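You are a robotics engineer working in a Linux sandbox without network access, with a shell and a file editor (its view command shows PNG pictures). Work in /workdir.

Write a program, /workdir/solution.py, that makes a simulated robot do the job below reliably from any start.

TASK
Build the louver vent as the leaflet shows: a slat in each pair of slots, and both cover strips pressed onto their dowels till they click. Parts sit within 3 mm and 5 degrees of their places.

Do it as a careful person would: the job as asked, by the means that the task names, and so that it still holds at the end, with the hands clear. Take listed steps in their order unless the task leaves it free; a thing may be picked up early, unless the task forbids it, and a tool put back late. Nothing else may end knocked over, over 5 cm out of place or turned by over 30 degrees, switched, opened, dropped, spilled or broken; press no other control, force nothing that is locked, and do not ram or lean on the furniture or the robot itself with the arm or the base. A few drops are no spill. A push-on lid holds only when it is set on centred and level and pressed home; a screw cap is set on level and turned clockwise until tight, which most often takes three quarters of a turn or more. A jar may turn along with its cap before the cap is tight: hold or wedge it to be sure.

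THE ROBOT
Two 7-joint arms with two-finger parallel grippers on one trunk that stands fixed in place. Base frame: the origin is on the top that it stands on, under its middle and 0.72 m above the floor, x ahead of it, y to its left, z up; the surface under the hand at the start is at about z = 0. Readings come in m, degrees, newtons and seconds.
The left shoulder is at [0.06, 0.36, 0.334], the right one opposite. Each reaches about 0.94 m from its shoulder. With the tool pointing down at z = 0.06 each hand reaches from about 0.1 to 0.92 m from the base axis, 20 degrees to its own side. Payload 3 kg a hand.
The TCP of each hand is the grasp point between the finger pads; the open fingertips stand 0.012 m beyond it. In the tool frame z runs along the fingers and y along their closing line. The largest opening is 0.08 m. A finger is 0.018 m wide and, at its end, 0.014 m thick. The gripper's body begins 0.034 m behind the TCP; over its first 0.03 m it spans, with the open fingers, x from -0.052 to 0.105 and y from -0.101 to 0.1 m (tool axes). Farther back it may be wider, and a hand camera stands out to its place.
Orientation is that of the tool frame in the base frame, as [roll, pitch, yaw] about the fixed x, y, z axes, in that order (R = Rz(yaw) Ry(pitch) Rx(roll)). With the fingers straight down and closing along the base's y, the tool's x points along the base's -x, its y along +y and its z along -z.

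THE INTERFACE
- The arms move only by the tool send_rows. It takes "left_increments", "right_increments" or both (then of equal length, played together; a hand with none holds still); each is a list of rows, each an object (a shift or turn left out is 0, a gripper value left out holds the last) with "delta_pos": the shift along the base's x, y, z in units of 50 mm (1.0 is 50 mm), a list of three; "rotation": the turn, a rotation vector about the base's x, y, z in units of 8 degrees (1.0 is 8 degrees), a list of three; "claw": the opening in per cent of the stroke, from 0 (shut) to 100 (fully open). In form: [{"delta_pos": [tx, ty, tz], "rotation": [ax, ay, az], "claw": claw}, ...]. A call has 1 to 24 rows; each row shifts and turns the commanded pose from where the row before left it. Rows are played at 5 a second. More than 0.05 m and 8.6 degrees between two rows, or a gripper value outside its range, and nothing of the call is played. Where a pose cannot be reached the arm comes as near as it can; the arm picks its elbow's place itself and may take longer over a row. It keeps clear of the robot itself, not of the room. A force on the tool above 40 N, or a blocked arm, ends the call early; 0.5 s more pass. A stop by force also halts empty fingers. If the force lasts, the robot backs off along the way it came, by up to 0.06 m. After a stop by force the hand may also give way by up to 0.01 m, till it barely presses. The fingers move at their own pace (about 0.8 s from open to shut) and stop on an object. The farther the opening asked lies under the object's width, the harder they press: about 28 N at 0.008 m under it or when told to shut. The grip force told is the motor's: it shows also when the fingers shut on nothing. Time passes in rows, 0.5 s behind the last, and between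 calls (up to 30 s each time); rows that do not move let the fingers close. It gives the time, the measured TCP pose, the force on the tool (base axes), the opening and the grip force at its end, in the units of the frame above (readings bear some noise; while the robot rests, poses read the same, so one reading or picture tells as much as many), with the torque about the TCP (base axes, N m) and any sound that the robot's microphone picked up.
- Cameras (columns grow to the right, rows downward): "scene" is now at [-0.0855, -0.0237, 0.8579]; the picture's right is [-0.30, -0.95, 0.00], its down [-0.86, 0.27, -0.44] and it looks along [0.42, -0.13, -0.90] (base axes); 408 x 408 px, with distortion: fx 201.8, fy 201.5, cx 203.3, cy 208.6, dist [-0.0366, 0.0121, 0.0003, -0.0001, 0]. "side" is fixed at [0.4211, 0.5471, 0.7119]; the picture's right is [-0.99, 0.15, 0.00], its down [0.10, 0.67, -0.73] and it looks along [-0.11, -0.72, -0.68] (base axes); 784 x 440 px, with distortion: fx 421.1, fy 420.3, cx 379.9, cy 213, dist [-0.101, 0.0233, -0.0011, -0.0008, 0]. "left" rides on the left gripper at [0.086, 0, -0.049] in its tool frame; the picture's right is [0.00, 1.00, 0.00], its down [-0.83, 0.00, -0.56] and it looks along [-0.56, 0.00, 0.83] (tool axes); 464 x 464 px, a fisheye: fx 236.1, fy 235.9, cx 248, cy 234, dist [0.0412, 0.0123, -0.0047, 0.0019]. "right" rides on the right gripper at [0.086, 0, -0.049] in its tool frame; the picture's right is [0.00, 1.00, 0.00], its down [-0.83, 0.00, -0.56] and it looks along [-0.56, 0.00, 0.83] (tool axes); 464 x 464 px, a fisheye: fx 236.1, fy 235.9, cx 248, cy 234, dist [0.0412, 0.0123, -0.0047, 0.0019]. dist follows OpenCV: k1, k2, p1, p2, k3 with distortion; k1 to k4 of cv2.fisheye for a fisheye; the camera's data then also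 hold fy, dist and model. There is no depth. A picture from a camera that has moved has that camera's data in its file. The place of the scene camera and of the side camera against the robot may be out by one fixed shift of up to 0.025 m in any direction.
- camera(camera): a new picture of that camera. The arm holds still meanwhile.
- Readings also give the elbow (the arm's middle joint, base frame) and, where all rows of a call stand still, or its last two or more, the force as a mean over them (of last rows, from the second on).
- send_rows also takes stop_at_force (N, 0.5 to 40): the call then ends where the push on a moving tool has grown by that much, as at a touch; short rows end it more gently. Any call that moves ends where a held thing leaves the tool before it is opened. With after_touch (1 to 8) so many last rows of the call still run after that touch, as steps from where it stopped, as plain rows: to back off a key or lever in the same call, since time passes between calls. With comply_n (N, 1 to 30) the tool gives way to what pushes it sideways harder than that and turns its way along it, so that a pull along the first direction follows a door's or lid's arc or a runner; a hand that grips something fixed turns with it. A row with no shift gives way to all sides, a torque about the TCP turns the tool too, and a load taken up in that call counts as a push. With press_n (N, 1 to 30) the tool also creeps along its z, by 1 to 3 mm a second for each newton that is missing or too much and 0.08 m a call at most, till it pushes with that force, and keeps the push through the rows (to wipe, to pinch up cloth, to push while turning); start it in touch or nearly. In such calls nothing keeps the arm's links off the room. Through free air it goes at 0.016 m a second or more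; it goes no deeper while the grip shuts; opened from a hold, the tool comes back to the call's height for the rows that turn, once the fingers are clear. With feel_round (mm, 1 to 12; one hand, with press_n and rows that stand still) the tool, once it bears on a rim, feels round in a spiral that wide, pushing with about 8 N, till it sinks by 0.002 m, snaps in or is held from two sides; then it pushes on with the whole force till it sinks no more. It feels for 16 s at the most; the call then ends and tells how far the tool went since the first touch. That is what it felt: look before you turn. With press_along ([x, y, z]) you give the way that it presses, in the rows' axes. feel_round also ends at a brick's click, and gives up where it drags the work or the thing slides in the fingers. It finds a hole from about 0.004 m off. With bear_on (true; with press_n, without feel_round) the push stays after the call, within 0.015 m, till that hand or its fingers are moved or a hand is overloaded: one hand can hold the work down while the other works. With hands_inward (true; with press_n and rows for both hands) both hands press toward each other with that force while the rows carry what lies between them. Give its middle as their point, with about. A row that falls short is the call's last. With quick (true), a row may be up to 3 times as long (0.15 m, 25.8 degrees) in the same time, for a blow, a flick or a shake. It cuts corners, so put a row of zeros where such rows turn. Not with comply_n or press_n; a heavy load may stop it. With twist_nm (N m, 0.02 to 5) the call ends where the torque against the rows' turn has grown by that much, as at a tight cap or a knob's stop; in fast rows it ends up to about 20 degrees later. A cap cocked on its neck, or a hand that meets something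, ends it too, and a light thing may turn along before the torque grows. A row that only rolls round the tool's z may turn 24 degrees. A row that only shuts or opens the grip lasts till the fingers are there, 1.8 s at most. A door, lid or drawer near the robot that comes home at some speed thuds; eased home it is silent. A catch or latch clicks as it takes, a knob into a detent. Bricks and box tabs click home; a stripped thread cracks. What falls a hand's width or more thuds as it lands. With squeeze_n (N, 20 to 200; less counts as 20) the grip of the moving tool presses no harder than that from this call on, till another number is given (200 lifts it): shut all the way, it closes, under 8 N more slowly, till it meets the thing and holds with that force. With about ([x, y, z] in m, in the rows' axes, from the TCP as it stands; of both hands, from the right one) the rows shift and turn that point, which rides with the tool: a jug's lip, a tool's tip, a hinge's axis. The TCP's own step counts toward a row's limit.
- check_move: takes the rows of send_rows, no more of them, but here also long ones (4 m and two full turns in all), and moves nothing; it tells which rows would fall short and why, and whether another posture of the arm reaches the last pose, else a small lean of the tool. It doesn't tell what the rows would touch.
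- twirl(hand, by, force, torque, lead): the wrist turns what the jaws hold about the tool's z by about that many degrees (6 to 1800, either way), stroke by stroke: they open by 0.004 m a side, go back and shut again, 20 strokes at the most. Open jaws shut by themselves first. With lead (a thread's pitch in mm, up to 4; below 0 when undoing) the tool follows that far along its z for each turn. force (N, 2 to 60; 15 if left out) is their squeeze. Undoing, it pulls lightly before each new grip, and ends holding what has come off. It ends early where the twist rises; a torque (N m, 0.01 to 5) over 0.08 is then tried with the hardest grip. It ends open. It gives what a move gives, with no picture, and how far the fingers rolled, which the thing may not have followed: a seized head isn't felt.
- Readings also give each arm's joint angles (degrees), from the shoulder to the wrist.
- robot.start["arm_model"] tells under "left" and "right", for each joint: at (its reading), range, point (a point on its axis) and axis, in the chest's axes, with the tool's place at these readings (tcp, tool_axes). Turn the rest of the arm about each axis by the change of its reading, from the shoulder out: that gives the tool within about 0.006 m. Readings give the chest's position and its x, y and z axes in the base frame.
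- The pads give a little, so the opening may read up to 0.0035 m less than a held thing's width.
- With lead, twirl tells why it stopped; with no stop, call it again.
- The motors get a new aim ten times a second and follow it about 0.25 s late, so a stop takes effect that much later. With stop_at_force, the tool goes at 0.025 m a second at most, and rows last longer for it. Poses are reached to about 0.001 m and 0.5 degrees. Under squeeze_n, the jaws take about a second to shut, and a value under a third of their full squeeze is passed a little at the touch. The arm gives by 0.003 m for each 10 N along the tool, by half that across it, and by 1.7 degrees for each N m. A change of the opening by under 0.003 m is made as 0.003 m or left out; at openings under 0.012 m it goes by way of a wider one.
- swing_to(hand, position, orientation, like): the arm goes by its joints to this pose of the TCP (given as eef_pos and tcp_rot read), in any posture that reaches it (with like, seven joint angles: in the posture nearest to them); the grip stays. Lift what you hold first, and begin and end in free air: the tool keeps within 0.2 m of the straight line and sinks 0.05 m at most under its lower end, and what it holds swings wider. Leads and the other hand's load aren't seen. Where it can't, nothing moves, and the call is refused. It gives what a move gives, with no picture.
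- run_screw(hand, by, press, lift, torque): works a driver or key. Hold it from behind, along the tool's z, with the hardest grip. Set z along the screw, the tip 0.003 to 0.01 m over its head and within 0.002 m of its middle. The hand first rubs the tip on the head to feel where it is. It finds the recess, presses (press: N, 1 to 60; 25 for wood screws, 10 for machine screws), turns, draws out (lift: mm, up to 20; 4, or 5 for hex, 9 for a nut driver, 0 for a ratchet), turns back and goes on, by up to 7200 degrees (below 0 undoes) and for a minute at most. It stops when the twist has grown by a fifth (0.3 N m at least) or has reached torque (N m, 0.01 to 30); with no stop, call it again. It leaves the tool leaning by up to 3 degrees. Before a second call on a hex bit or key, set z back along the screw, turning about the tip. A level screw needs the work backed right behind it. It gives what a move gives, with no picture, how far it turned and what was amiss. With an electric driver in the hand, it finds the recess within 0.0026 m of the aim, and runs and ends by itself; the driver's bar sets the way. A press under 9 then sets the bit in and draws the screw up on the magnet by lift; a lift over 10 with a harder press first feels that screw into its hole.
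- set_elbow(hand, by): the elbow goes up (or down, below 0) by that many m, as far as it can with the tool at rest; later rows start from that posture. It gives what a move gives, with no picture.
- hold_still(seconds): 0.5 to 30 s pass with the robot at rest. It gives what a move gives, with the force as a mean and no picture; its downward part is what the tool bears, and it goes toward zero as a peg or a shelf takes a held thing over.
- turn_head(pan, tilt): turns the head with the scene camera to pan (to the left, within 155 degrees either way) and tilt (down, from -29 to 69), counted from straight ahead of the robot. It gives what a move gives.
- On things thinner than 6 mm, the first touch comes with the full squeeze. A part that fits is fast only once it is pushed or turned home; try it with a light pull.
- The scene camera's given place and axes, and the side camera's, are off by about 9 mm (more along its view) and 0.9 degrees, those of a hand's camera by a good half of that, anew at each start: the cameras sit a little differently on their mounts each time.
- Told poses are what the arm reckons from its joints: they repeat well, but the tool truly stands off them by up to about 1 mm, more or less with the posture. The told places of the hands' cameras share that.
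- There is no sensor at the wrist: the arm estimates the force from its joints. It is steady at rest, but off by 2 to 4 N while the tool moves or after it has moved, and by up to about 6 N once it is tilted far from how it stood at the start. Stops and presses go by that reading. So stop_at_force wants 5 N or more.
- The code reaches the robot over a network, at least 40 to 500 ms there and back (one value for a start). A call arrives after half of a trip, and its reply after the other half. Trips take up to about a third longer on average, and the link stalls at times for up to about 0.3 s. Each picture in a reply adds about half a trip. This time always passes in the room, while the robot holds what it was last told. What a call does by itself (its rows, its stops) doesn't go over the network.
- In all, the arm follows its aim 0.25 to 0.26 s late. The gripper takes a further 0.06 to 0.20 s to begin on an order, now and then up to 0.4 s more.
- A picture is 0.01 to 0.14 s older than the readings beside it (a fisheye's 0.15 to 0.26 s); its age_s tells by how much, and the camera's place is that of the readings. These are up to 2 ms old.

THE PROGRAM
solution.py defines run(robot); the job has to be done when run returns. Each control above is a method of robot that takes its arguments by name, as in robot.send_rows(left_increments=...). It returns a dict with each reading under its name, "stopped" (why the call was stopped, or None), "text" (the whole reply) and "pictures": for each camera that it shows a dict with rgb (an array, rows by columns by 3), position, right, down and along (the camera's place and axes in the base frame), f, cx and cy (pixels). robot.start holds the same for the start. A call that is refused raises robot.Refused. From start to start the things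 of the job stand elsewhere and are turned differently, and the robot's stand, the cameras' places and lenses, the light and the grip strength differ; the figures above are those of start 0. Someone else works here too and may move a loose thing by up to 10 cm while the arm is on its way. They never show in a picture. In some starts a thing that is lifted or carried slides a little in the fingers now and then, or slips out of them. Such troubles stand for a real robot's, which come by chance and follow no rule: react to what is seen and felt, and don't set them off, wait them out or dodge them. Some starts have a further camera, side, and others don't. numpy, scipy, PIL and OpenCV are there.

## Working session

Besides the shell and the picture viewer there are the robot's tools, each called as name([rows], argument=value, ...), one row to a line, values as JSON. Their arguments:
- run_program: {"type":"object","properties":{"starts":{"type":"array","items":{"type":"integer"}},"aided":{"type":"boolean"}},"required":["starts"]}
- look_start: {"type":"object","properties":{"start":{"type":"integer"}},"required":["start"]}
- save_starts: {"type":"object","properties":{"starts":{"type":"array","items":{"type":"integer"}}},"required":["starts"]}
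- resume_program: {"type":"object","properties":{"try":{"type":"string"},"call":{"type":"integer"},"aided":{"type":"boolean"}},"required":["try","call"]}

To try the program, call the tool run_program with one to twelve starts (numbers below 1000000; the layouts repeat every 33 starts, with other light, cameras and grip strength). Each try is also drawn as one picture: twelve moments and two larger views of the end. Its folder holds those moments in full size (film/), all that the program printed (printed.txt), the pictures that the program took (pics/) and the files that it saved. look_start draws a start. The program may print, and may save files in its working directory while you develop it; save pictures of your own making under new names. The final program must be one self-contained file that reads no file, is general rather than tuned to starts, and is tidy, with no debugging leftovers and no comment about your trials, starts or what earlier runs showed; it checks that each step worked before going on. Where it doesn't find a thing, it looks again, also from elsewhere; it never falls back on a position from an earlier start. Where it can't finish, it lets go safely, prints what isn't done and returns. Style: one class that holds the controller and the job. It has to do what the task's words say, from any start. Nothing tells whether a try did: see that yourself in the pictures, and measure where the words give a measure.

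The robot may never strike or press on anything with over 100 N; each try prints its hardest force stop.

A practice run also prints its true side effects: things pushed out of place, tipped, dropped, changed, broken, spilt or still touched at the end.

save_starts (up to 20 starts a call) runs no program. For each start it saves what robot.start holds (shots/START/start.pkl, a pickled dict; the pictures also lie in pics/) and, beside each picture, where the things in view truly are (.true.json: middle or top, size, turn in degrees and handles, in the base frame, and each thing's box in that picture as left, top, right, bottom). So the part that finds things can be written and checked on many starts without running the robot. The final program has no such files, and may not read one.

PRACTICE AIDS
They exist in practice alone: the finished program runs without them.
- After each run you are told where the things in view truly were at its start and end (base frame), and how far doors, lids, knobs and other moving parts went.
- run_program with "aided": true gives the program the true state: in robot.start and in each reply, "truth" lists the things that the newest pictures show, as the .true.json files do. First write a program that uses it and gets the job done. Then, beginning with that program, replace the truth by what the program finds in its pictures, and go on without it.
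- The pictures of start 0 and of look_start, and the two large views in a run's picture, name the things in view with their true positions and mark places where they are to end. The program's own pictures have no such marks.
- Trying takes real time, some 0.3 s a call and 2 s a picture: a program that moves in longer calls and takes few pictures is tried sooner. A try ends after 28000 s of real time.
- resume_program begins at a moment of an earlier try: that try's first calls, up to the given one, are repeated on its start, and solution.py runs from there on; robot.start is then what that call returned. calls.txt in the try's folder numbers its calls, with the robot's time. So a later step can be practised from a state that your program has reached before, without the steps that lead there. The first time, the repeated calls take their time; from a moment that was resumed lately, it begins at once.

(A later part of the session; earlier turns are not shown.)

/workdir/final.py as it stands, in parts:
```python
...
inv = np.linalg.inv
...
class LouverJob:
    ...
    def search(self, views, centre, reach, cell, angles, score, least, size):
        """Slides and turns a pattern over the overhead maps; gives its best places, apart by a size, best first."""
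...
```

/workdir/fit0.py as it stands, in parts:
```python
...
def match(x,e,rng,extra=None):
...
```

```bash
cd /workdir && cat > q56.py <<'E'
import re,glob,sys,numpy as np
from scipy.spatial.transform import Rotation as R
np.set_printoptions(suppress=True,precision=1,linewidth=200)
def P(l):
    m=re.findall(r'\[([-\d., ]+)\]',l); return [np.array(eval(x)) for x in m[:4]]
rows=[]
for f in sorted(sum((glob.glob(f'runs/{p}*/events.txt') for p in sys.argv[1:]),[])):
    A=open(f).read().split('\n')
    I=[i for i,l in enumerate(A) if re.match(r'[\d.]+ \S+ [lr] \[',l)]
    for n,(i,k) in enumerate(zip(I,I[1:])):
        a,b=A[i],A[k]
        if 'settle<insert_slat' in a and ' move<insert_slat' in b:
            pa,pb=P(a),P(b); M=R.from_euler('xyz',pa[1],degrees=True).as_matrix()
            F=(pb[2]-pa[2])@M
            nxt=[]
            for l in A[k+1:k+40]:
                if '<fetch' in l or 'look_round' in l: break
                nxt.append(l)
            t='\n'.join(nxt)
            mv=[l for l in nxt if re.search(r' (move|grip)<insert_slat',l)]
            wig=len(mv)>1 and ' move<' in mv[0] and abs(P(mv[0])[0][2]-pb[0][2])<3
            F2=(P(mv[0])[2]-pa[2])@M if wig else F
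            pe=P(mv[0]) if wig else pb
            rot=(R.from_euler('xyz',pa[1],degrees=True).inv()*R.from_euler('xyz',pe[1],degrees=True)).as_rotvec(degrees=True)
            d=(pe[0]-pa[0])@M
            res=('WEDGE ' if 'slat_is_home x' in t else '')+('ABORT ' if 'insert_slat x' in t else '')+('PUSH ' if t.count('look#')>1 else '')
            forced=[l for l in A[max(i-14,0):k+3] if 'forced' in l]; blind=any('blind' in l for l in A[max(i-30,0):k])
            if blind: continue
            rows.append((f.split('/')[1],a.split()[0],a.split()[2],F,F2,wig,d,rot,pe[3][5],res,'forced' if forced else ''))
print(len(rows))
for r in rows:
    if r[5] or r[9]: print(*r[:3],'F',r[3],'F2',r[4] if r[5] else '-','d',r[6],'rot',r[7],'q6',r[8],*r[9:])
E
python3 q56.py 039 041 044 046 047
```

```text
512
039_start101 508.1 l F [-1.9 -2.9 -7.5] F2 [-0.  -0.8 -4.4] d [-4.7  0.1 11.4] rot [-0.1 -0.4  0.1] q6 41  
039_start102 77.8 l F [-0.8 -0.6 -0.2] F2 - d [ 0.1  0.3 13.5] rot [ 0.  -0.  -0.1] q6 66 WEDGE  
039_start104 256.9 l F [-2.7 -3.  -8.1] F2 [-1.6  1.5 -4.3] d [-0.8  0.3 13.1] rot [-0.1 -0.3  0.1] q6 55  
039_start105 368.9 r F [  5.6   0.8 -14.1] F2 [  5.5  -0.5 -12.8] d [0.5 1.  9.8] rot [-0.  -0.2 -0.4] q6 8 ABORT  
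039_start107 379.4 r F [ 7.1 -1.  -6.8] F2 [ 2.  -2.3 -2.6] d [-4.1  0.3 12.7] rot [ 0.1  0.4 -0.1] q6 37  
039_start108 155.8 r F [-0.9 -1.5 -0.9] F2 - d [-0.1  0.4 13.3] rot [ 0.1 -0.1 -0. ] q6 6 PUSH  
039_start108 305.3 r F [  6.5   1.3 -11.7] F2 [ 4.4  1.4 -9.7] d [-0.4 -0.  10.7] rot [-0.1 -0.3 -0.1] q6 20 ABORT  
039_start110 201.2 r F [ 4.3 -1.8 -8.5] F2 [ 1.1 -2.4 -4.3] d [ 1.1  0.2 12.4] rot [0.  0.2 0. ] q6 1  
041_start102 114.8 l F [ 1.1  1.9 -7.4] F2 [ 1.5  0.4 -6.2] d [0.5 0.  9.9] rot [-0.  -0.2  0.1] q6 64  
041_start102 359.4 l F [ 5.4  2.1 -8.5] F2 [ 1.  -0.4 -2.2] d [-1.5  0.1 12.8] rot [0.1 0.2 0.2] q6 57  
041_start103 297.2 l F [-2.1 -0.8 -5.9] F2 - d [-0.8 -0.1 11.7] rot [ 0.1  0.2 -0.1] q6 60 WEDGE  
041_start103 791.2 l F [ -2.4  -5.1 -11.1] F2 - d [-0.4 -0.9  8.3] rot [-0.   0.1 -0.4] q6 53 ABORT  
041_start103 886.1 l F [ -0.7  -6.1 -12.6] F2 [  0.1  -4.2 -11.2] d [ 1.1 -0.9  8.8] rot [-0.   0.3 -0.5] q6 55 ABORT  
041_start103 980.0 l F [ 1.6  4.4 -8.1] F2 [ 1.1  5.9 -8.9] d [-0.9  0.9 10.7] rot [-0.1 -0.4 -0.6] q6 55 ABORT  
041_start103 1068.6 l F [ 0.7  7.1 -8.8] F2 [ 0.6  7.4 -9.7] d [-1.3  0.2  8.6] rot [-0.  -0.2 -0.6] q6 54 ABORT  
041_start103 1162.9 l F [  1.    7.3 -16.8] F2 [  0.7   5.7 -15.9] d [-0.8  1.1  6.7] rot [ 0.2 -0.1 -0.4] q6 53 ABORT  
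041_start103 1250.4 l F [ 0.4  3.  -7.9] F2 [-0.8  2.8 -7.3] d [ 0.2  0.9 10.6] rot [-0.1 -0.4 -0.6] q6 55 WEDGE  
041_start105 263.6 l F [-0.   2.3 -5.5] F2 - d [-0.4 -0.1 11.6] rot [-0.3  0.2  0. ] q6 67 WEDGE  
041_start107 415.5 r F [ 0.3 -0.9 -2.7] F2 - d [-4.7 -0.5 11.9] rot [-0.1  0.2  0.3] q6 34 PUSH  
044_start100 311.4 l F [ 0.6 -1.7 -6.8] F2 [ 1.  -0.3 -4.4] d [-2.4 -0.1 11.6] rot [-0.   0.3  0.2] q6 71  
044_start100 515.9 l F [  3.3   2.2 -11.6] F2 - d [ 3.5 -0.9  7.7] rot [0.  0.1 0. ] q6 41 ABORT  
044_start100 1033.8 l F [-0.4  1.2 -7.7] F2 [ 1.8  2.1 -7.1] d [-0.8  0.1 10.7] rot [-0.   0.3  0.1] q6 49 WEDGE  forced
044_start102 285.9 l F [  1.8   2.4 -10.5] F2 - d [ 4.1 -0.7  7.7] rot [ 0.1 -0.   0.1] q6 43 ABORT  
044_start102 407.6 r F [ 5.6 -1.1 -9.5] F2 [ 1.6 -0.5 -8.2] d [ 1.3  0.6 11.7] rot [-0.1 -0.1 -0.4] q6 7 WEDGE  forced
044_start102 549.6 l F [ 4.9  3.1 -7.1] F2 [ 2.2  2.1 -7.1] d [-0.5 -0.1 10.8] rot [-0.  -0.1  0. ] q6 57 WEDGE  forced
044_start102 609.7 l F [-6.7  1.2 -4.8] F2 [-6.1  0.5 -2.3] d [-2.9 -0.1 13.1] rot [ 0.1 -0.4 -0.1] q6 49 WEDGE  
044_start102 702.4 l F [-3.7 -2.  -7.4] F2 [ 0.8 -0.5 -5. ] d [-3.9  0.8 11.9] rot [-0.2 -0.4  0.2] q6 36  
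044_start103 328.1 l F [ 1.2 -0.  -5.7] F2 [-1.1 -1.5 -5.6] d [ 0.1  0.4 11.5] rot [ 0.3 -0.2 -0. ] q6 65  
044_start103 752.6 l F [ 3.4  3.1 -6.1] F2 [ 1.1  1.  -4.4] d [ 0.2 -0.1 11.6] rot [ 0.1 -0.3 -0.2] q6 61 WEDGE  forced
044_start103 810.7 l F [-3.3  0.4 -7. ] F2 [-2.5  0.  -6. ] d [-1.9  0.5 10.6] rot [ 0.  -0.   0.2] q6 58  
044_start105 120.8 r F [  6.7   1.9 -14.3] F2 [  3.5   1.5 -13.7] d [ 1.4  0.7 10.8] rot [-0.1 -0.  -0.4] q6 22 ABORT  forced
044_start105 837.9 r F [-0.1  1.7 -9.2] F2 [ 0.1  1.5 -9. ] d [-1.2  0.6 11.8] rot [-0.1  0.2  0.3] q6 -4 ABORT  forced
044_start105 1058.1 r F [  4.5   0.3 -10.7] F2 [  1.3   1.8 -10.5] d [ 0.4  1.1 11. ] rot [-0.1 -0.1 -0.5] q6 7 ABORT  forced
044_start107 97.3 l F [-5.6 -3.8 -7.4] F2 [-0.7 -2.  -7.3] d [-0.8 -0.3 10.3] rot [-0.1  0.4 -0. ] q6 90 WEDGE  forced
044_start107 467.9 l F [ 0.1  2.7 -6.9] F2 - d [ 4.5 -1.   7.3] rot [ 0.2  0.  -0.1] q6 57 ABORT  
044_start107 667.0 r F [ -4.    1.6 -10.2] F2 [ -0.4   2.6 -10.8] d [-2.3  0.4 11.5] rot [-0.2  0.1  0.3] q6 -1 ABORT  forced
044_start107 820.0 l F [-4.1  0.6 -6.9] F2 [-2.9  2.5 -6.5] d [-2.   0.2 10.9] rot [-0.4  0.1  0.4] q6 72 WEDGE  forced
044_start107 937.3 r F [  2.    0.5 -15.1] F2 [ -4.3   2.1 -10.2] d [ 1.1  0.1 11.7] rot [-0.1  0.2  0.3] q6 16 ABORT  
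044_start107 1046.2 r F [ 8.2 -0.7 -8.3] F2 [ 1.9 -1.2 -2.5] d [-3.8 -0.2 13.3] rot [0.  0.4 0.1] q6 36  
044_start107 1133.3 r F [ 3.3 -0.7 -5.9] F2 [ 2.4 -0.1 -5.8] d [-4.3  0.  11.9] rot [-0.  -0.1 -0.3] q6 33  
044_start108 402.2 r F [ -1.5   1.4 -13. ] F2 [ -2.    2.1 -11.3] d [-2.2  0.5 11.4] rot [-0.1 -0.3  0.1] q6 9 ABORT  forced
044_start108 623.8 r F [  6.6   2.  -14.6] F2 [  2.9   0.1 -11.5] d [ 0.2 -0.1 10.1] rot [-0.2 -0.2 -0.1] q6 28 ABORT  
044_start108 762.7 r F [ 0.  -0.3 -4.3] F2 [-3.3 -0.4 -1.6] d [-0.2  1.  13.6] rot [ 0.  -0.4 -0. ] q6 3  
044_start108 839.4 r F [ 4.3  2.4 -8.1] F2 [-1.1  3.4 -7.3] d [-0.7  0.8 10.8] rot [-0.2 -0.7 -0.3] q6 17 PUSH  forced
044_start108 933.1 r F [-1.7 -0.7 -4.5] F2 [ 1.6  0.5 -2.7] d [-1.1  0.  14.2] rot [-0.1  0.4 -0. ] q6 21  
044_start109 332.0 r F [ 8.6 -1.  -5. ] F2 [ 6.1 -0.2 -5.5] d [-2.8  0.8 11.5] rot [-0.  -0.1 -0.3] q6 43  
044_start109 407.2 r F [ 1.8 -0.1 -8.5] F2 [ 1.   0.  -9.5] d [-0.   1.2 12.1] rot [-0.1 -0.3 -0.2] q6 25 ABORT  forced
044_start109 631.0 l F [ 0.6 -0.9 -6.5] F2 [-1.  -2.  -7.9] d [ 0.7 -0.2 10.1] rot [-0.2 -0.1  0.2] q6 76 PUSH  forced
044_start109 861.8 r F [ -2.3   1.8 -10.4] F2 [-2.5 -0.7 -1.8] d [-1.7  0.3 13.3] rot [ 0.  -0.5  0.1] q6 -9  forced
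044_start109 897.6 r F [ 2.8  0.9 -7.2] F2 [-0.3  2.5 -6.1] d [-0.1  0.  12.7] rot [-0.1 -0.1 -0.2] q6 14 WEDGE  forced
044_start109 953.2 r F [ -3.2   1.1 -13.6] F2 - d [-2.7  0.3  8.7] rot [ 0.1 -0.5 -0.1] q6 22 ABORT  
044_start109 1017.6 l F [ 0.9 -0.2 -4.4] F2 [-1.1  0.3 -4.2] d [ 0.  -0.1 12.9] rot [-0.1 -0.2  0. ] q6 67  
044_start111 548.6 l F [-3.6  0.5 -7.2] F2 [-1.9  2.7 -7.1] d [-1.3  0.2 11.1] rot [0.  0.1 0.2] q6 63  forced
044_start111 587.7 l F [  3.3   4.3 -11.2] F2 [-1.1  4.8 -9.8] d [-0.   0.3  9.4] rot [-0.1 -0.4 -0.1] q6 62 ABORT  forced
044_start111 693.5 l F [ 0.6  0.2 -4. ] F2 [ 1.2  1.8 -3.9] d [ 0.6  0.3 13.9] rot [-0.1  0.1 -0. ] q6 62  
044_start111 841.1 r F [ 0.6 -2.3 -9.9] F2 [-2.7 -1.8 -8.6] d [-0.5 -0.4 11.3] rot [ 0.2  0.1 -0.2] q6 15 ABORT  
044_start111 946.3 r F [-3.3 -0.6 -3.4] F2 - d [-1.7 -0.1 12.8] rot [ 0.   0.1 -0. ] q6 7 WEDGE  forced
044_start111 1007.3 r F [ -4.4   1.2 -10.4] F2 - d [-2.2 -0.8 10. ] rot [ 0.1 -0.   0.2] q6 13 ABORT  
044_start111 1109.7 r F [-2.5  0.3 -5.3] F2 [-2.3 -2.9 -6.1] d [-1.8  0.9 12. ] rot [-0.1  0.   0.4] q6 6 WEDGE  forced
044_start111 1174.4 r F [  6.1  -1.8 -18.6] F2 - d [0.5 0.1 8.4] rot [ 0.1  0.1 -0.2] q6 12 ABORT  
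046_start100 507.4 l F [  1.6   3.3 -18.4] F2 - d [-1.3  0.1  3. ] rot [ 0.3 -0.7  0. ] q6 66 ABORT  
046_start100 753.6 r F [ 10.7   6.1 -14.1] F2 - d [-3.3  2.1  7.6] rot [-0.1 -0.2 -0.2] q6 42 ABORT  
046_start100 1397.6 l F [ 0.9 -0.  -6.1] F2 [-1.5 -0.8 -3.1] d [ 4.4  0.1 12.3] rot [ 0.  -0.3 -0.1] q6 47  
046_start100 1506.8 l F [ 1.2  1.6 -5.2] F2 [-1.2  0.5 -3.1] d [ 4.7 -0.3 12.4] rot [-0.4 -0.4  0.1] q6 47  
046_start100 1579.1 l F [ 2.3  5.1 -8.4] F2 [ 0.   5.3 -8. ] d [-0.5  0.5 10.5] rot [-0.1 -0.4 -0.3] q6 56 ABORT  forced
046_start100 1829.0 l F [ -0.6   2.7 -10.4] F2 [ 2.4  3.6 -9.5] d [-1.  -0.4 10.5] rot [-0.3  0.1  0.1] q6 53 ABORT  
046_start100 1902.5 l F [-0.1 -0.2  0.9] F2 - d [ 0.1 -0.3 14.2] rot [0. 0. 0.] q6 50 PUSH  
046_start102 416.0 r F [ 1.5  0.3 -5.1] F2 [-1.4 -1.5 -3.8] d [-0.2 -0.4 13.4] rot [-0.2 -0.3 -0.1] q6 9  
046_start102 530.0 l F [  2.3   2.  -10.1] F2 [-0.5  2.3 -9.9] d [-0.8  0.2 10.5] rot [-0.1 -0.3 -0.3] q6 56 ABORT  forced
046_start102 621.8 l F [ 1.8  2.4 -7.2] F2 [ 1.   4.2 -7.8] d [-1.8  0.7 11.9] rot [ 0.2  0.1 -0. ] q6 58 WEDGE  forced
046_start102 773.7 l F [  8.5   4.1 -11.6] F2 [  1.3   2.8 -10.1] d [-1.3  0.6  9.8] rot [-0.1 -0.3 -0.3] q6 55 ABORT  forced
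046_start102 915.6 l F [-3.5 -2.6 -5.6] F2 [-0.7 -1.  -3.5] d [-0.7  0.3 14.1] rot [ 0.1  0.4 -0. ] q6 50  
046_start103 91.4 l F [ 5.4  2.9 -7.1] F2 [ 4.4  4.6 -6.1] d [ 1.2 -0.  11.2] rot [-0.2 -0.4 -0. ] q6 71 WEDGE  forced
046_start103 460.0 l F [ 4.1  7.8 -7.6] F2 [ 1.8  5.4 -8.2] d [-0.7  1.6  9. ] rot [ 0.  -0.1 -0.3] q6 71 ABORT  
046_start103 553.0 l F [ 0.7  8.1 -9.8] F2 [  0.5   6.8 -10.3] d [-0.7  1.1  8.1] rot [ 0.1 -0.2  0.3] q6 71 ABORT  
046_start103 642.2 l F [  1.2   5.6 -11.1] F2 [  1.4   6.  -11.2] d [-0.7  0.9  8.1] rot [ 0.1 -0.3  0.5] q6 72 ABORT  
046_start103 737.3 l F [  1.9   7.  -13.3] F2 [ -0.4   7.2 -11.4] d [-0.1  0.8  7.2] rot [-0.1 -0.4  0.1] q6 71 ABORT  forced
046_start103 801.8 l F [ 0.9  4.4 -7.1] F2 [ 1.5  6.5 -6.5] d [-0.6  1.  11. ] rot [-0.2  0.1  0.3] q6 74 ABORT  
046_start105 88.4 r F [  3.9   1.2 -10.8] F2 [ 2.4  2.8 -9.4] d [ 0.8  0.8 10.8] rot [-0.2 -0.2 -0.2] q6 26 ABORT  forced
046_start105 272.4 r F [ 1.3  0.4 -9.5] F2 [-0.5 -0.6 -4.7] d [-0.5  0.4 12.8] rot [-0.2 -0.4  0. ] q6 26  
046_start105 511.1 l F [  0.9   1.  -14.4] F2 [ -2.8   0.6 -13.5] d [1.4 0.6 9.1] rot [-0.2 -0.3  0.3] q6 57 ABORT  
046_start105 688.6 l F [  9.6   2.2 -14.7] F2 - d [-2.8  3.1  4.2] rot [-0.4  0.4  0.3] q6 39 ABORT  
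046_start107 124.7 l F [ 0.5 -0.1 -5.1] F2 [ 0.5  0.9 -4.9] d [-1.9 -0.2 14.2] rot [-0.   0.1  0.3] q6 76  
046_start107 561.3 l F [ 1.2  1.7 -4.6] F2 [-0.3  0.5 -3.5] d [-1.9  1.  12.8] rot [-0.1 -0.2  0. ] q6 51  
046_start108 81.7 r F [ -0.3   1.3 -10.9] F2 [ 0.   2.7 -9.7] d [-1.5  1.1 10.5] rot [-0.1  0.1  0.4] q6 29 ABORT  forced
046_start108 433.4 r F [ -1.1   1.4 -10.9] F2 [ -0.9   1.7 -10.9] d [-1.4  1.5 11.3] rot [-0.2  0.6  0.2] q6 10 ABORT  forced
046_start108 683.0 l F [ 2.4  2.3 -7. ] F2 [-0.3  0.  -4.5] d [ 3.5 -0.  11.1] rot [-0.1 -0.3  0.1] q6 62  
046_start108 725.5 r F [ 1.8 -0.4 -4.2] F2 [ 0.6  0.2 -3. ] d [ 0.   0.4 14.3] rot [-0.1 -0.3 -0.2] q6 19  
046_start108 919.9 r F [ 4.4 -1.6 -3.6] F2 [ 4.2 -1.3 -4.3] d [-4.6 -0.5 12.7] rot [ 0.1 -0.  -0. ] q6 40  
046_start109 80.6 r F [ 4.4  1.4 -9.7] F2 [ 3.4  1.9 -9.9] d [ 0.8  0.  10.9] rot [-0.1  0.1 -0.4] q6 30 ABORT  forced
046_start109 329.4 l F [-0.5  0.4 -0.6] F2 - d [ 0.3  0.4 14.1] rot [ 0.1 -0.1 -0.1] q6 99 WEDGE  
046_start109 389.4 r F [ 4.8  1.6 -7.6] F2 [ 3.7  1.7 -7.9] d [ 0.6  1.  13.4] rot [-0.3  0.  -0. ] q6 31 WEDGE  
046_start109 540.3 r F [ 3.   3.1 -9.7] F2 [-1.   2.3 -8.9] d [-0.5  0.9 11.9] rot [-0.1 -0.3 -0.3] q6 26 ABORT  forced
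046_start109 970.6 r F [-0.7  1.1 -6.1] F2 [-0.3  0.5 -2. ] d [-2.4 -0.2 14.1] rot [-0.2  0.3  0.1] q6 30  
046_start111 99.6 l F [ 2.8 -1.8 -4.9] F2 [ 0.1 -4.6 -5.6] d [ 0.9 -0.  10.8] rot [ 0.1  0.  -0.1] q6 70 WEDGE  forced
046_start111 397.7 l F [ 1.5 -0.3 -6.3] F2 [ 0.9  0.8 -5.8] d [ 1.6 -0.5 11.8] rot [-0.1  0.   0. ] q6 68  forced
046_start111 824.1 l F [ 2.6  1.1 -4.9] F2 [-0.2  0.4 -4.5] d [ 0.3 -0.6 11.9] rot [ 0.2 -0.1 -0.1] q6 58  
046_start111 864.6 l F [ 2.4  1.7 -6.1] F2 [-0.6  1.3 -3.8] d [-0.8  0.4 11.7] rot [ 0.  -0.6 -0.2] q6 63 WEDGE  forced
046_start111 1279.6 l F [ -1.8   0.7 -10.2] F2 [-0.6  0.4 -8.7] d [-2.   0.3 10.3] rot [ 0.  -0.   0.2] q6 57 WEDGE  forced
046_start111 1340.6 l F [ 6.2  1.7 -5.2] F2 [ 3.4  1.8 -4.3] d [ 1.3  0.1 12.3] rot [-0.1 -0.4  0. ] q6 54  
046_start111 1585.6 l F [ 2.6  0.1 -5.5] F2 [ 0.3  2.7 -3.6] d [-3.2  0.  11.7] rot [ 0.   0.2 -0.1] q6 40  
047_start113 154.9 r F [ 0.7 -0.1 -4.1] F2 [ 1.1  0.4 -2.5] d [ 0.6  0.2 14. ] rot [ 0.  -0.1  0.1] q6 16  
047_start113 359.6 r F [-0.6 -0.2 -4.6] F2 [ 1.  -0.3 -6.1] d [-1.4  0.1 13.5] rot [0.  0.4 0.1] q6 16  
047_start114 197.8 r F [ 0.4 -0.2 -4.9] F2 [-1.6 -0.4 -4.2] d [ 0.5 -0.  13.3] rot [ 0.  -0.1  0. ] q6 17  
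047_start114 376.8 l F [ 1.5  0.8 -4.3] F2 [ 0.7  1.5 -5.4] d [-4.2 -1.1 11.7] rot [-0.  -0.1  0. ] q6 60  
047_start116 181.8 r F [ 1.2 -0.4 -6.9] F2 [-1.  -0.7 -5.5] d [ 0.5 -0.6 12.7] rot [ 0.  -0.4 -0. ] q6 -2  
047_start116 305.5 r F [ 1.4 -0.9 -5.3] F2 [-1.  -1.1 -3.6] d [ 0.1 -0.2 13.2] rot [ 0.1 -0.1  0.2] q6 -3  
047_start118 341.8 r F [  5.1   0.9 -10.5] F2 [-0.6  2.5 -3.6] d [-1.3  0.4 13.7] rot [-0.2  0.3  0.2] q6 18  
047_start118 376.0 r F [ 0.2 -0.2 -4.1] F2 [ 0.8 -0.6 -5.3] d [-1.5  0.5 13.5] rot [ 0.  -0.  -0.1] q6 16  
047_start119 294.5 r F [ 1.5 -0.8 -9.6] F2 [-0.2 -1.9 -8.5] d [-0.1 -0.1 11.8] rot [ 0.  -0.2  0.1] q6 -2  
047_start120 150.7 r F [ 4.5 -1.3 -9.9] F2 [ 1.7  0.5 -7.8] d [-0.5  1.2 10.7] rot [-0.2 -0.7 -0.2] q6 1 WEDGE  
047_start120 212.4 r F [ 0.1  0.8 -5.5] F2 [-0.2  1.1 -5.6] d [-2.9  0.5 11.8] rot [-0.2 -0.1  0.2] q6 34 WEDGE  
047_start122 149.1 r F [ 1.2 -0.1 -2.8] F2 - d [-0.4  0.2 13.2] rot [-0.   0.   0.1] q6 18 PUSH  
047_start122 327.7 l F [-1.1  1.1 -2.1] F2 - d [-0.5 -0.  13.7] rot [ 0.1 -0.2  0.1] q6 62 WEDGE  
047_start123 383.8 r F [ 1.8  0.3 -4.2] F2 [-0.3 -0.6 -2. ] d [-1.2 -0.3 13.2] rot [0.1 0.  0.1] q6 18  
```

```bash
cd /workdir && cat src/10_head.py | head -120; ls shots | head -3; python3 - <<'E'
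import json,glob
f=sorted(glob.glob('/workdir/shots/*/pics/*left*.true.json'))[0]
print(f); print(open(f).read()[:900])
E
```

```text
"""Build the louver vent: nine slats into their slots, then two cover strips onto their dowels.

Poses are 4 x 4 matrices in the base frame, lengths are in m and angles in degrees.
The frame's x runs along its rails, toward the end that the slats lean to; its origin is on the bench.
A loose part's origin is the middle of its upper side, with x along it and z down, like the tool's.
"""
import functools
import itertools
import math
from types import SimpleNamespace

import cv2
import numpy as np
from scipy.spatial.transform import Rotation

HANDS = ("left", "right")

# The frame: half sizes outside and inside, its slots and its dowels.
FRAME_TOP, FRAME_OUT, FRAME_IN = 0.036, (0.177, 0.105), (0.142, 0.070)
SLOTS, SLOT_PITCH, FIRST_MOUTH, MOUTH, SLOT_BACK = 9, 0.028, 0.1275, 0.009, 0.078
DOWEL, DOWEL_X, DOWEL_Y, HOLE = (0.006, 0.006, 0.011), 0.130, 0.083, 0.0068
HOME_X, HOME_Z = 0.112, 0.020
# The parts (a slat on its edge, a slat lying flat, a cover strip): length, width along the closing line, height.
SLAT, FLAT, STRIP = (0.155, 0.006, 0.0385), (0.155, 0.0385, 0.006), (0.320, 0.026, 0.012)
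CHAMFER, SLAT_TOP = 0.0015, 0.0505
# The leaflet, which stands like a tent: the depth and the width of its foot, and the height of its sheets.
LEAFLET = (0.193, 0.42, 0.28)
# A spot on a part that the shut fingertips bear on, to drag it.
SPOT = (0.0, 0.0, 0.0)
# The hand: how far its fingertips stand beyond the TCP, and the box of its body.
FINGERTIP, BODY = 0.012, ((-0.032, 0.032), (-0.101, 0.101), (-0.10, -0.034))
# The TCP's height when it carries a part, when the arm swings, when it surveys the bench and when it waits.
CARRY, SWING, SURVEY, PARK = 0.105, 0.125, 0.50, 0.66
# The middle of what the arms can reach, round which the bench is searched.
MIDDLE = (0.35, 0.0)


def shift(x=0.0, y=0.0, z=0.0):
    pose = np.eye(4)
    pose[:3, 3] = x, y, z
    return pose


def turn(axis, degrees):
    pose = np.eye(4)
    pose[:3, :3] = Rotation.from_euler(axis, degrees, degrees=True).as_matrix()
    return pose


def nudge(step):
    """The pose for a shift (m) followed by a rotation vector (rad), or a stack of such poses."""
    pose = np.tile(np.eye(4), (*step.shape[:-1], 1, 1))
    pose[..., :3, 3], pose[..., :3, :3] = step[..., :3], Rotation.from_rotvec(step[..., 3:]).as_matrix()
    return pose


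def rigid(columns, position):
    """The pose at a position whose axes are nearest to these columns."""
    u, _, vt = np.linalg.svd(np.stack(columns, axis=1))
    pose = shift(*position)
    pose[:3, :3] = u @ vt
    return pose


def carry(pose, points):
    return np.asarray(points, float) @ pose[:3, :3].T + pose[:3, 3]


def between(a, b):
    """The shift and the rotation vector (degrees) from pose a to pose b, in the base's axes."""
    return b[:3, 3] - a[:3, 3], Rotation.from_matrix(b[:3, :3] @ a[:3, :3].T).as_rotvec(degrees=True)


def stepped(pose, move, rotation):
    """A pose after a shift and a turn (degrees) along the base's axes."""
    result = shift(*(pose[:3, 3] + move))
    result[:3, :3] = Rotation.from_rotvec(rotation, degrees=True).as_matrix() @ pose[:3, :3]
    return result


def apart(a, b):
    return tuple(float(np.linalg.norm(v)) for v in between(a, b))


def raised(pose, dz):
    return shift(z=dz) @ pose


def at_height(pose, z):
    return raised(pose, z - pose[2, 3])


def level(pose, z):
    """The pose with the same place and heading at a height, with its z straight up."""
    return shift(*pose[:2, 3], z) @ turn("z", heading(pose[:, 0]))


def block(pose, size):
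    """Points that fill a box whose origin is the middle of its upper side."""
    spans = (-size[0] / 2, size[0] / 2), (-size[1] / 2, size[1] / 2), (0, size[2])
    grid = np.meshgrid(*(np.linspace(low, high, 2 + int((high - low) / 0.007)) for low, high in spans))
    return carry(pose, np.stack(grid, axis=-1).reshape(-1, 3))


def heading(v):
    return math.degrees(math.atan2(v[1], v[0]))


def best_of(fits):
    return max(fits, key=lambda fit: fit.met)


inv = np.linalg.inv
# Two ways to turn z down: with x reversed, and with x kept.
DOWN, OVER = turn("y", 180), turn("x", 180)
BODY_POINTS = np.array(list(itertools.product(*(np.linspace(*span, count) for span, count in zip(BODY, (3, 11, 3))))))
# Blends of (brown, light) in which the edges of a strip, the frame, a held slat and a slat in its stand show best.
LIGHT, PALE, BROWN, WOOD = (0, 1), (-1, 1), (1, 0), (1, 0.5)
# Ways to hold a part, as (cost, its pose in the tool's frame).
# Pitched and off-centre ones serve near a shoulder, and where only one end of a part stands out.
0
1
10
/workdir/shots/0/pics/000_left.true.json
{"time_s": 0.0, "things": [{"name": "louver slat", "centre": [0.409, 0.246, 0.031], "size": [0.006, 0.155, 0.038], "yaw": -88.0, "tilt": 0, "foot_top_z": [0.012, 0.051], "box": [390, 10, 484, 142]}, {"name": "louver slat", "centre": [0.41, 0.206, 0.031], "size": [0.006, 0.155, 0.038], "yaw": -88.0, "tilt": 0, "foot_top_z": [0.012, 0.051], "box": [373, 6, 465, 137]}, {"name": "louver slat", "centre": [0.412, 0.166, 0.031], "size": [0.006, 0.155, 0.038], "yaw": -88.0, "tilt": 0, "foot_top_z": [0.012, 0.051], "box": [355, 3, 443, 132]}, {"name": "louver slat", "centre": [0.413, 0.126, 0.031], "size": [0.006, 0.155, 0.038], "yaw": -88.0, "tilt": 0, "foot_top_z": [0.012, 0.051], "box": [337, 0, 416, 125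]}, {"name": "louver slat", "centre": [0.345, -0.39, 0.031], "size": [0.006, 0.155, 0.038], "yaw": -124.0, "tilt": 0, "foot_top_z": [0.012, 0.051], "box": [-3, -17, 76, 105]}, {"name": "louver 
```

```bash
cd /workdir && cat src/40_vision.py
```

```text
    # ---------------------------------------------------------------- pictures

    def look(self, hand):
        """A new picture from a hand, once that has stood still for longer than a picture is old."""
        self.send(hand, [{}])
        picture = self.robot.camera(camera=hand)["pictures"][hand]
        return self.develop(hand, picture, self.tool(hand), self.opening(hand))

    def develop(self, hand, picture, tool, opening):
        """Maps of how red (like the bench), brown (like a slat) and light a picture is, and of where it is clear."""
        view = SimpleNamespace(hand=hand, tool=tool, lens=picture, rgb=picture["rgb"].astype(np.float32))
        rows, columns = np.indices(view.rgb.shape[:2])
        across, down = (columns - picture["cx"]) / picture["f"], (rows - picture["cy"]) / picture["fy"]
        view.clear = ((np.hypot(across, down) < 1.07) & (down < 0.70 - 0.23 * across ** 2)).astype(np.uint8)
        for side in (-1, 1):
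            for near, far, top, bottom in ((0.0, 0.016, -0.007, 0.012), (0.008, 0.029, -0.040, -0.006)):
                finger = (-0.01, 0.01), side * (opening / 2 + np.array([near, far])), (top, bottom)
                self.hide(view, carry(tool, list(itertools.product(*finger))))
        r, g, b = np.log(cv2.GaussianBlur(view.rgb, (0, 0), 0.7) + 6).transpose(2, 0, 1)
        red, brown = r - 2 * g + b, g - b
        if hand not in self.bench_colour:
            bench = (view.clear > 0) & (red > np.percentile(red[view.clear > 0], 75))
            self.bench_colour[hand] = np.median(red[bench]), np.median(brown[bench])
        bench_red, bench_brown = self.bench_colour[hand]
        view.red, view.brown, view.light = 1 + (red - bench_red) / 0.45, (brown - bench_brown) / 0.35, g
        view.tone = np.dstack([0.5 * view.red, 0.7 * view.brown, view.light])
        return view

    def hide(self, view, corners):
        outline = cv2.convexHull(np.round(self.project(view, corners)).astype(np.int32))
        cv2.fillConvexPoly(view.clear, outline, 0)
        cv2.polylines(view.clear, [outline], True, 0, 5)

    def camera(self, view):
        return view.tool @ self.mount[view.hand]

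    def project(self, view, points, camera=None):
        local = carry(inv(self.camera(view) if camera is None else camera), points)
        radius = np.hypot(local[..., 0], local[..., 1]) + 1e-12
        angle, lens = np.arctan2(radius, local[..., 2]), view.lens
        bent = angle * np.polyval([*lens["dist"][::-1], 1], np.minimum(angle, 1.4) ** 2)
        return local[..., :2] * (bent / radius)[..., None] * (lens["f"], lens["fy"]) + (lens["cx"], lens["cy"])

    @staticmethod
    def sample(image, pixels):
        pixels = pixels.astype(np.float32)
        return cv2.remap(image, pixels[..., 0], pixels[..., 1], cv2.INTER_LINEAR)

    def visible(self, view, pixels):
        return self.sample(view.clear, pixels[None])[0] > 0

    # ---------------------------------------------------------------- finding things by their colours

    def overhead(self, views, centre, size, cell):
        """The views' maps laid out on a level square round a centre; the nearest camera counts most."""
        steps = (np.arange(size) - (size - 1) / 2) * cell
        points = centre + np.stack([*np.meshgrid(steps, steps), np.zeros((size, size))], axis=-1)
        total, weights = 0, 1e-9
        for view in views:
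            pixels = self.project(view, points)
            distance = np.linalg.norm(points - self.camera(view)[:3, 3], axis=-1, keepdims=True)
            weight = self.sample(view.clear, pixels)[..., None] * distance ** -12
            yellow = (cv2.blur(view.brown, (3, 3)) > 1.25) & (view.light > np.median(view.light))
            brown = np.clip(view.brown, 0, 1) * (1 - cv2.dilate(yellow.astype(np.uint8), np.ones((7, 7))))
            maps = [np.clip(view.red, 0, 1), brown, view.light, np.ones_like(view.red)]
            total, weights = total + weight * self.sample(np.dstack(maps), pixels), weights + weight
        return (total / weights).astype(np.float32)

    def search(self, views, centre, reach, cell, angles, score, least, size):
        """Slides and turns a pattern over the overhead maps; gives its best places, apart by a size, best first."""
        inner, margin = 2 * round(reach / cell) + 1, round((size[0] / 2 + 0.04) / cell)
        count = inner + 2 * margin
        maps, middle, found = self.overhead(views, centre, count, cell), (count - 1) / 2, []
        for angle in angles:
            turned = cv2.warpAffine(maps, cv2.getRotationMatrix2D((middle, middle), angle, 1), (count, count))

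            @functools.cache
            def means(length, width):
                sums = cv2.split(cv2.blur(turned, tuple(2 * int(side / cell / 2) + 1 for side in (length, width))))
                return [total / (sums[3] + 1e-3) for total in sums[:3]] + [sums[3]]

            def patch(length, width, along=0.0, across=0.0):
                row, column = margin + round(across / cell), margin + round(along / cell)
                window = np.s_[row:row + inner, column:column + inner]
                red, brown, light, seen = (mean[window] for mean in means(length, width))
                return SimpleNamespace(red=red, brown=brown, light=light, seen=seen)

            scores = score(patch)
            for row, column in np.argwhere((scores > least) & (scores == cv2.dilate(scores, np.ones((7, 7))))) + margin:
                if math.hypot(row - middle, column - middle) * cell < reach:
                    place = shift(*centre) @ turn("z", angle) @ shift((column - middle) * cell, (row - middle) * cell)
                    found.append((float(scores[row - margin, column - margin]), place))
        kept = []
        for _, place in sorted(found, key=lambda item: -item[0]):
            if not any((np.abs(carry(inv(other), place[:3, 3])[:2]) < size).all() for other in kept):
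                kept.append(place)
        return kept

    @staticmethod
    def frame_score(patch):
        sides = [patch(0.32, 0.028, across=s * 0.098) for s in (-1, 1)]
        sides += [patch(0.028, 0.18, along=s * 0.168) for s in (-1, 1)]
        worst = np.max([side.red + 1 - side.seen for side in sides], axis=0)
        return patch(0.26, 0.12).red - worst - np.mean([side.red for side in sides], axis=0)

    @staticmethod
    def leaflet_score(patch):
        third, end = LEAFLET[1] / 3, LEAFLET[1] / 2
        foot = [patch(third, 0.02, along, 0.012).light - patch(third, 0.008, along, -0.008).light
                for along in (-third, 0, third)]
        ends = [patch(0.02, 0.02, s * (end - 0.015), 0.012).light - patch(0.02, 0.02, s * (end + 0.018), 0.012).light
                for s in (-1, 1)]
        return np.mean(np.minimum(foot, 1), axis=0) + np.mean(np.minimum(ends, 1), axis=0)

    @staticmethod
    def stand_score(patch):
        parts = [patch(0.07, 0.045, along, across) for along in (-0.035, 0.035) for across in (-0.022, 0.022)]
        return np.min([np.minimum(part.brown, 1 - part.red) * part.seen for part in parts], axis=0)

    @staticmethod
    def strip_score(patch):
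        def step(inner, outer):
            return np.clip(inner.light - outer.light, -0.6, 0.6) * np.minimum(inner.seen, outer.seen)

        thirds = []
        for along in (-0.105, 0.0, 0.105):
            top = patch(0.105, 0.021, along)
            sides = [step(top, patch(0.105, 0.004, along, s * 0.019)) for s in (-1, 1)]
            thirds.append((np.min(sides, axis=0) + np.mean(sides, axis=0)) / 2 - 0.5 * top.brown - top.red)
        ends = [step(patch(0.012, 0.018, s * 0.152), patch(0.012, 0.018, s * 0.169)) for s in (-1, 1)]
        return (np.min(thirds, axis=0) + np.mean(thirds, axis=0)) / 2 + 0.3 * np.sum(ends, axis=0)

    @staticmethod
    def holes_score(patch):
        def darkness(along):
            hole, round_it = patch(0.004, 0.004, along), ((0.008, 0), (-0.008, 0), (0, 0.008), (0, -0.008))
            rim = np.min([patch(0.004, 0.004, along + x, y).light for x, y in round_it], axis=0)
            return (rim - hole.light) * hole.seen

        holes = darkness(-DOWEL_X), darkness(DOWEL_X)
        return np.sum(holes, axis=0) * (np.min(holes, axis=0) > 0.1)

    @staticmethod
    def slat_score(patch):
        def wood(p):
            return np.exp(p.light) * p.brown

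        top = wood(patch(0.15, 0.004)) + 5
        ridge = [1 - wood(patch(0.15, 0.002, across=s * 0.006)) / top for s in (-1, 1)]
        tips = [(wood(patch(0.008, 0.004, s * 0.072)) - wood(patch(0.008, 0.004, s * 0.084))) / top for s in (-1, 1)]
        brown = np.min([patch(0.05, 0.004, along).brown for along in (-0.05, 0.0, 0.05)], axis=0)
        shape = np.min(ridge, axis=0) + np.mean(ridge, axis=0) + np.clip(tips, -1, 1).mean(axis=0)
        return np.minimum(brown, 0.8) * shape

    @staticmethod
    def lying_score(size, patch):
        def step(inner, outer):
            change = np.abs(inner.light - outer.light) + np.abs(inner.brown - outer.brown)
            return np.minimum(change + outer.red - inner.red, 0.6)

        x, y = size[0] / 2, size[1] / 2
        steps = [step(*(patch(0.6 * x, 0.004, along * x, s * (y + gap)) for gap in (-0.006, 0.005)))
                 for along in (-0.65, 0, 0.65) for s in (-1, 1)]
        steps += [step(*(patch(0.004, y, s * (x + gap)) for gap in (-0.01, 0.008))) for s in (-1, 1)]
        middle = patch(1.8 * x, y)
        off_colour = np.maximum(0.6 - middle.brown if size == FLAT else middle.brown - 0.3, 0)
        return (np.mean(steps, axis=0) - middle.red - off_colour) * middle.seen

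    # ---------------------------------------------------------------- measuring things by their edges

    @staticmethod
    def edge(start, end, count, inward):
        """Points of a straight edge, each with the edge's direction and the side on which the part lies."""
        start, along = np.array(start, float), np.subtract(end, start)
        return [(start + along * (i + 0.5) / count, along / np.linalg.norm(along), inward) for i in range(count)]

    def frame_edges(self):
        (x_out, y_out), (x_in, y_in), z, edges = FRAME_OUT, FRAME_IN, FRAME_TOP, []
        for s in (-1, 1):
            edges += self.edge((s * x_out, -y_out, z), (s * x_out, y_out, z), 30, (-s, 0, 0))
            edges += self.edge((-x_out, s * y_out, z), (x_out, s * y_out, z), 50, (0, -s, 0))
            edges += self.edge((s * x_in, -y_in, z), (s * x_in, y_in, z), 25, (s, 0, 0))
            for slot in range(SLOTS):
                high = FIRST_MOUTH - slot * SLOT_PITCH + MOUTH / 2
                low = high - MOUTH
                edges += self.edge((low - 0.002, s * y_in, z), (high - SLOT_PITCH + 0.002, s * y_in, z), 4, (0, s, 0))
                edges += self.edge((low + 0.0015, s * SLOT_BACK, z), (low + 0.005, s * SLOT_BACK, z), 2, (0, s, 0))
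                for x, side in ((low, -1), (high, 1)):
                    edges += self.edge((x, s * (y_in + 0.002), z), (x, s * (SLOT_BACK - 0.002), z), 2, (side, 0, 0))
        return np.array(edges)

    def strip_edges(self):
        x, y, edges = STRIP[0] / 2, STRIP[1] / 2, []
        for s in (-1, 1):
            edges += self.edge((-x, s * y, 0), (x, s * y, 0), 60, (0, -s, 0))
        for angle in np.linspace(0, 2 * np.pi, 24, endpoint=False):
            out = np.array([math.cos(angle), math.sin(angle), 0])
            edges.append((HOLE / 2 * out + (DOWEL_X, 0, 0), (-out[1], out[0], 0), out))
        return np.array(edges)

    def outline(self, view, pose, size, counts=(12, 50)):
        """The outline of a chamfered part, as a view shows it at this pose."""
        eye, edges = carry(inv(pose), self.camera(view)[:3, 3]), []
        for (axis, count), s in itertools.product(enumerate(counts), (-1, 1)):
            half, out, along = size[axis] / 2, s * np.eye(3)[axis], np.eye(3)[1 - axis] * (size[1 - axis] / 2 - CHAMFER)
            corners = (half - CHAMFER, 0), (half, CHAMFER), (half, size[2] - CHAMFER), (half - CHAMFER, size[2])
            reach, depth = max(corners, key=lambda corner: math.atan2(corner[0] - eye @ out, corner[1] - eye[2]))
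            middle = reach * out + (0, 0, depth)
            edges += self.edge(middle - along, middle + along, count, -out)
        return np.array(edges)

    def near_outline(self, view, pose, size):
        """The outline of a part without the end that lies away from the camera."""
        edges = self.outline(view, pose, size)
        return edges[edges[:, 2, 0] <= 0]

    def contrast(self, view, poses, edges, reach):
        """How much the colour changes within reach (pixels) across each edge point, for each of many poses."""
        points, along = (edges[:, k] @ poses[:, :3, :3].transpose(0, 2, 1) for k in (0, 1))
        points = points + poses[:, None, :3, 3]
        at = self.project(view, points)
        normals = (self.project(view, points + 1e-4 * along) - at)[..., ::-1] * (1, -1)
        normals *= reach / (np.linalg.norm(normals, axis=2, keepdims=True) + 1e-12)
        change = self.sample(view.tone, at + normals) - self.sample(view.tone, at - normals)
        return np.linalg.norm(change, axis=2) * self.sample(view.clear, at)

    def trace(self, view, image, pixels, normals, spans):
        """How far along its normal from each pixel the image steps up most, and whether it does so clearly."""
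        steps = np.arange(-2 * math.ceil(spans.max()) - 7, 2 * math.ceil(spans.max()) + 8) / 2
        line, sideways = pixels[:, None] + steps[:, None] * normals[:, None], (normals[:, ::-1] * (1, -1))[:, None]

        def rise(picture):
            profile = sum(self.sample(picture, line + k * sideways) for k in (-1, 0, 1)) / 3
            return profile[:, 4:] - profile[:, :-4]

        kind, colour, steps = rise(image), np.linalg.norm(rise(view.rgb), axis=2), steps[2:-2]
        clear = self.sample(view.clear, line)[:, 2:-2]
        best = np.argmax(kind * clear * np.exp(-(steps / spans[:, None]) ** 4), axis=1)
        colour = colour * (np.abs(steps - steps[best][:, None]) < 2.1)
        weight = np.maximum(colour - 0.6 * colour.max(axis=1, keepdims=True), 0) + 1e-9
        return (weight * steps).sum(axis=1) / weight.sum(axis=1), kind[np.arange(len(best)), best] > 0.06

    def fit(self, views, edges, channel, pose, doubt, mount_doubt=(0, 0)):
        """Moves a pose, by about its doubt (3 shifts, 3 turns), till the edges lie on steps of a channel in the views.

        Gives the pose, the change of the camera's mount and the share of the edges in sight that were met:
        of those along the model or of those across it, whichever is less.
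        """
        scale = np.r_[doubt[:3], np.radians(doubt[3:]), [mount_doubt[0]] * 3, [math.radians(mount_doubt[1])] * 3]
        change, met = np.zeros(12), 0.0

        def pixels(view, points, values):
            moved, remounted = nudge((values * scale).reshape(2, 6))
            return self.project(view, carry(pose @ moved, points), self.camera(view) @ remounted)

        for trust in (1.0, 0.7, 0.45, 0.3, 0.15, 0.07, 0.0, 0.0):
            found = []
            for view in views:
                points, along, inward = edges[self.visible(view, pixels(view, edges[:, 0], change))].transpose(1, 0, 2)
                if not len(points):
                    continue
                at = pixels(view, points, change)
                tangents, inner = (pixels(view, points + 1e-4 * way, change) - at for way in (along, inward))
                normals = tangents[:, ::-1] * (1, -1)
                normals *= np.sign((inner * normals).sum(axis=1, keepdims=True))
                normals /= np.linalg.norm(normals, axis=1, keepdims=True) + 1e-12
                slopes = np.stack([((pixels(view, points, change + 0.01 * unit) - at) * normals).sum(axis=1) * 100
                                   for unit in np.eye(12)], axis=1)
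                spans = np.minimum(2.5 + 2.5 * trust * np.linalg.norm(slopes, axis=1), 70)
                misses, good = self.trace(view, channel[0] * view.brown + channel[1] * view.light, at, normals, spans)
                found.append(np.column_stack([slopes, misses, spans, good, np.abs(inward[:, 0]) > 0.5]))
            if not found:
                break
            table = np.concatenate(found)
            slopes, (misses, spans, good, across), step = table[:, :12], table[:, 12:].T, np.zeros(12)
            for _ in range(8):
                weights = 0.1 * good / ((spans / 8) ** 2 + (misses - slopes @ step) ** 2)
                step = np.linalg.solve(slopes.T * weights @ slopes + np.eye(12), slopes.T * weights @ misses - change)
            hits = good * (np.abs(misses - slopes @ step) < 0.9)
            change, met = change + step, min(hits @ group / max(group.sum(), 6) for group in (across, 1 - across))
        return SimpleNamespace(pose=pose @ nudge((change * scale)[:6]), met=met, mount=nudge((change * scale)[6:]))

    def likeness(self, views, poses, size, reach):
        """How well each of many like poses of a lying part suits the views: steps all round it, plain wood within."""
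        face = np.array(list(itertools.product(np.linspace(-0.47, 0.47, 9), (-0.38, 0, 0.38), [0]))) * size
        points, scores = face @ poses[:, :3, :3].transpose(0, 2, 1) + poses[:, None, :3, 3], []
        for view in views:
            edges, pixels = self.outline(view, poses[0], size, (4, 12)), self.project(view, points)
            seen = self.visible(view, self.project(view, carry(poses[0], edges[:, 0]))).reshape(-1, 4).all(axis=1)
            if seen.sum() < 5:
                continue
            steps = np.minimum(self.contrast(view, poses, edges, reach), 0.6)
            steps = steps.reshape(len(poses), -1, 4).mean(axis=2)[:, seen]
            tones = self.sample(view.tone, pixels[:, self.visible(view, pixels[0])])
            uneven = np.linalg.norm((tones - np.median(tones, axis=1, keepdims=True)) * (1, 1, 0.5), axis=2)
            red, brown = tones[..., 0] / 0.5, tones[..., 1] / 0.7
            off_colour = np.maximum(red - 0.3, 0) + np.maximum(0.5 - brown if size == FLAT else brown - 0.35, 0)
            scores.append(steps.mean(axis=1) + 0.5 * steps.min(axis=1) - (uneven + off_colour).mean(axis=1))
        sunk = np.minimum(points[..., 2].min(axis=1) - size[2] / 2, 0)
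        return sum(scores) / max(len(scores), 2) + 50 * sunk

    def climb(self, views, size, pose):
        """The likest pose of a lying part near a rough one, as (likeness, pose), by ever finer random trials."""
        poses, doubt = pose[None], (0.006, 0.004, 0.01, 0.3, 0.015 / size[0], 0.005 / size[0])
        for spread in np.geomspace(1, 0.04, 12):
            steps = self.chance.normal(size=(250, 6)) * spread * doubt
            trials = np.concatenate([poses, poses[self.chance.integers(len(poses), size=len(steps))] @ nudge(steps)])
            scores = self.likeness(views, trials, size, 1.2 + 4 * spread)
            poses = trials[np.argsort(-scores)[:12]]
        return float(scores.max()), poses[0]
```

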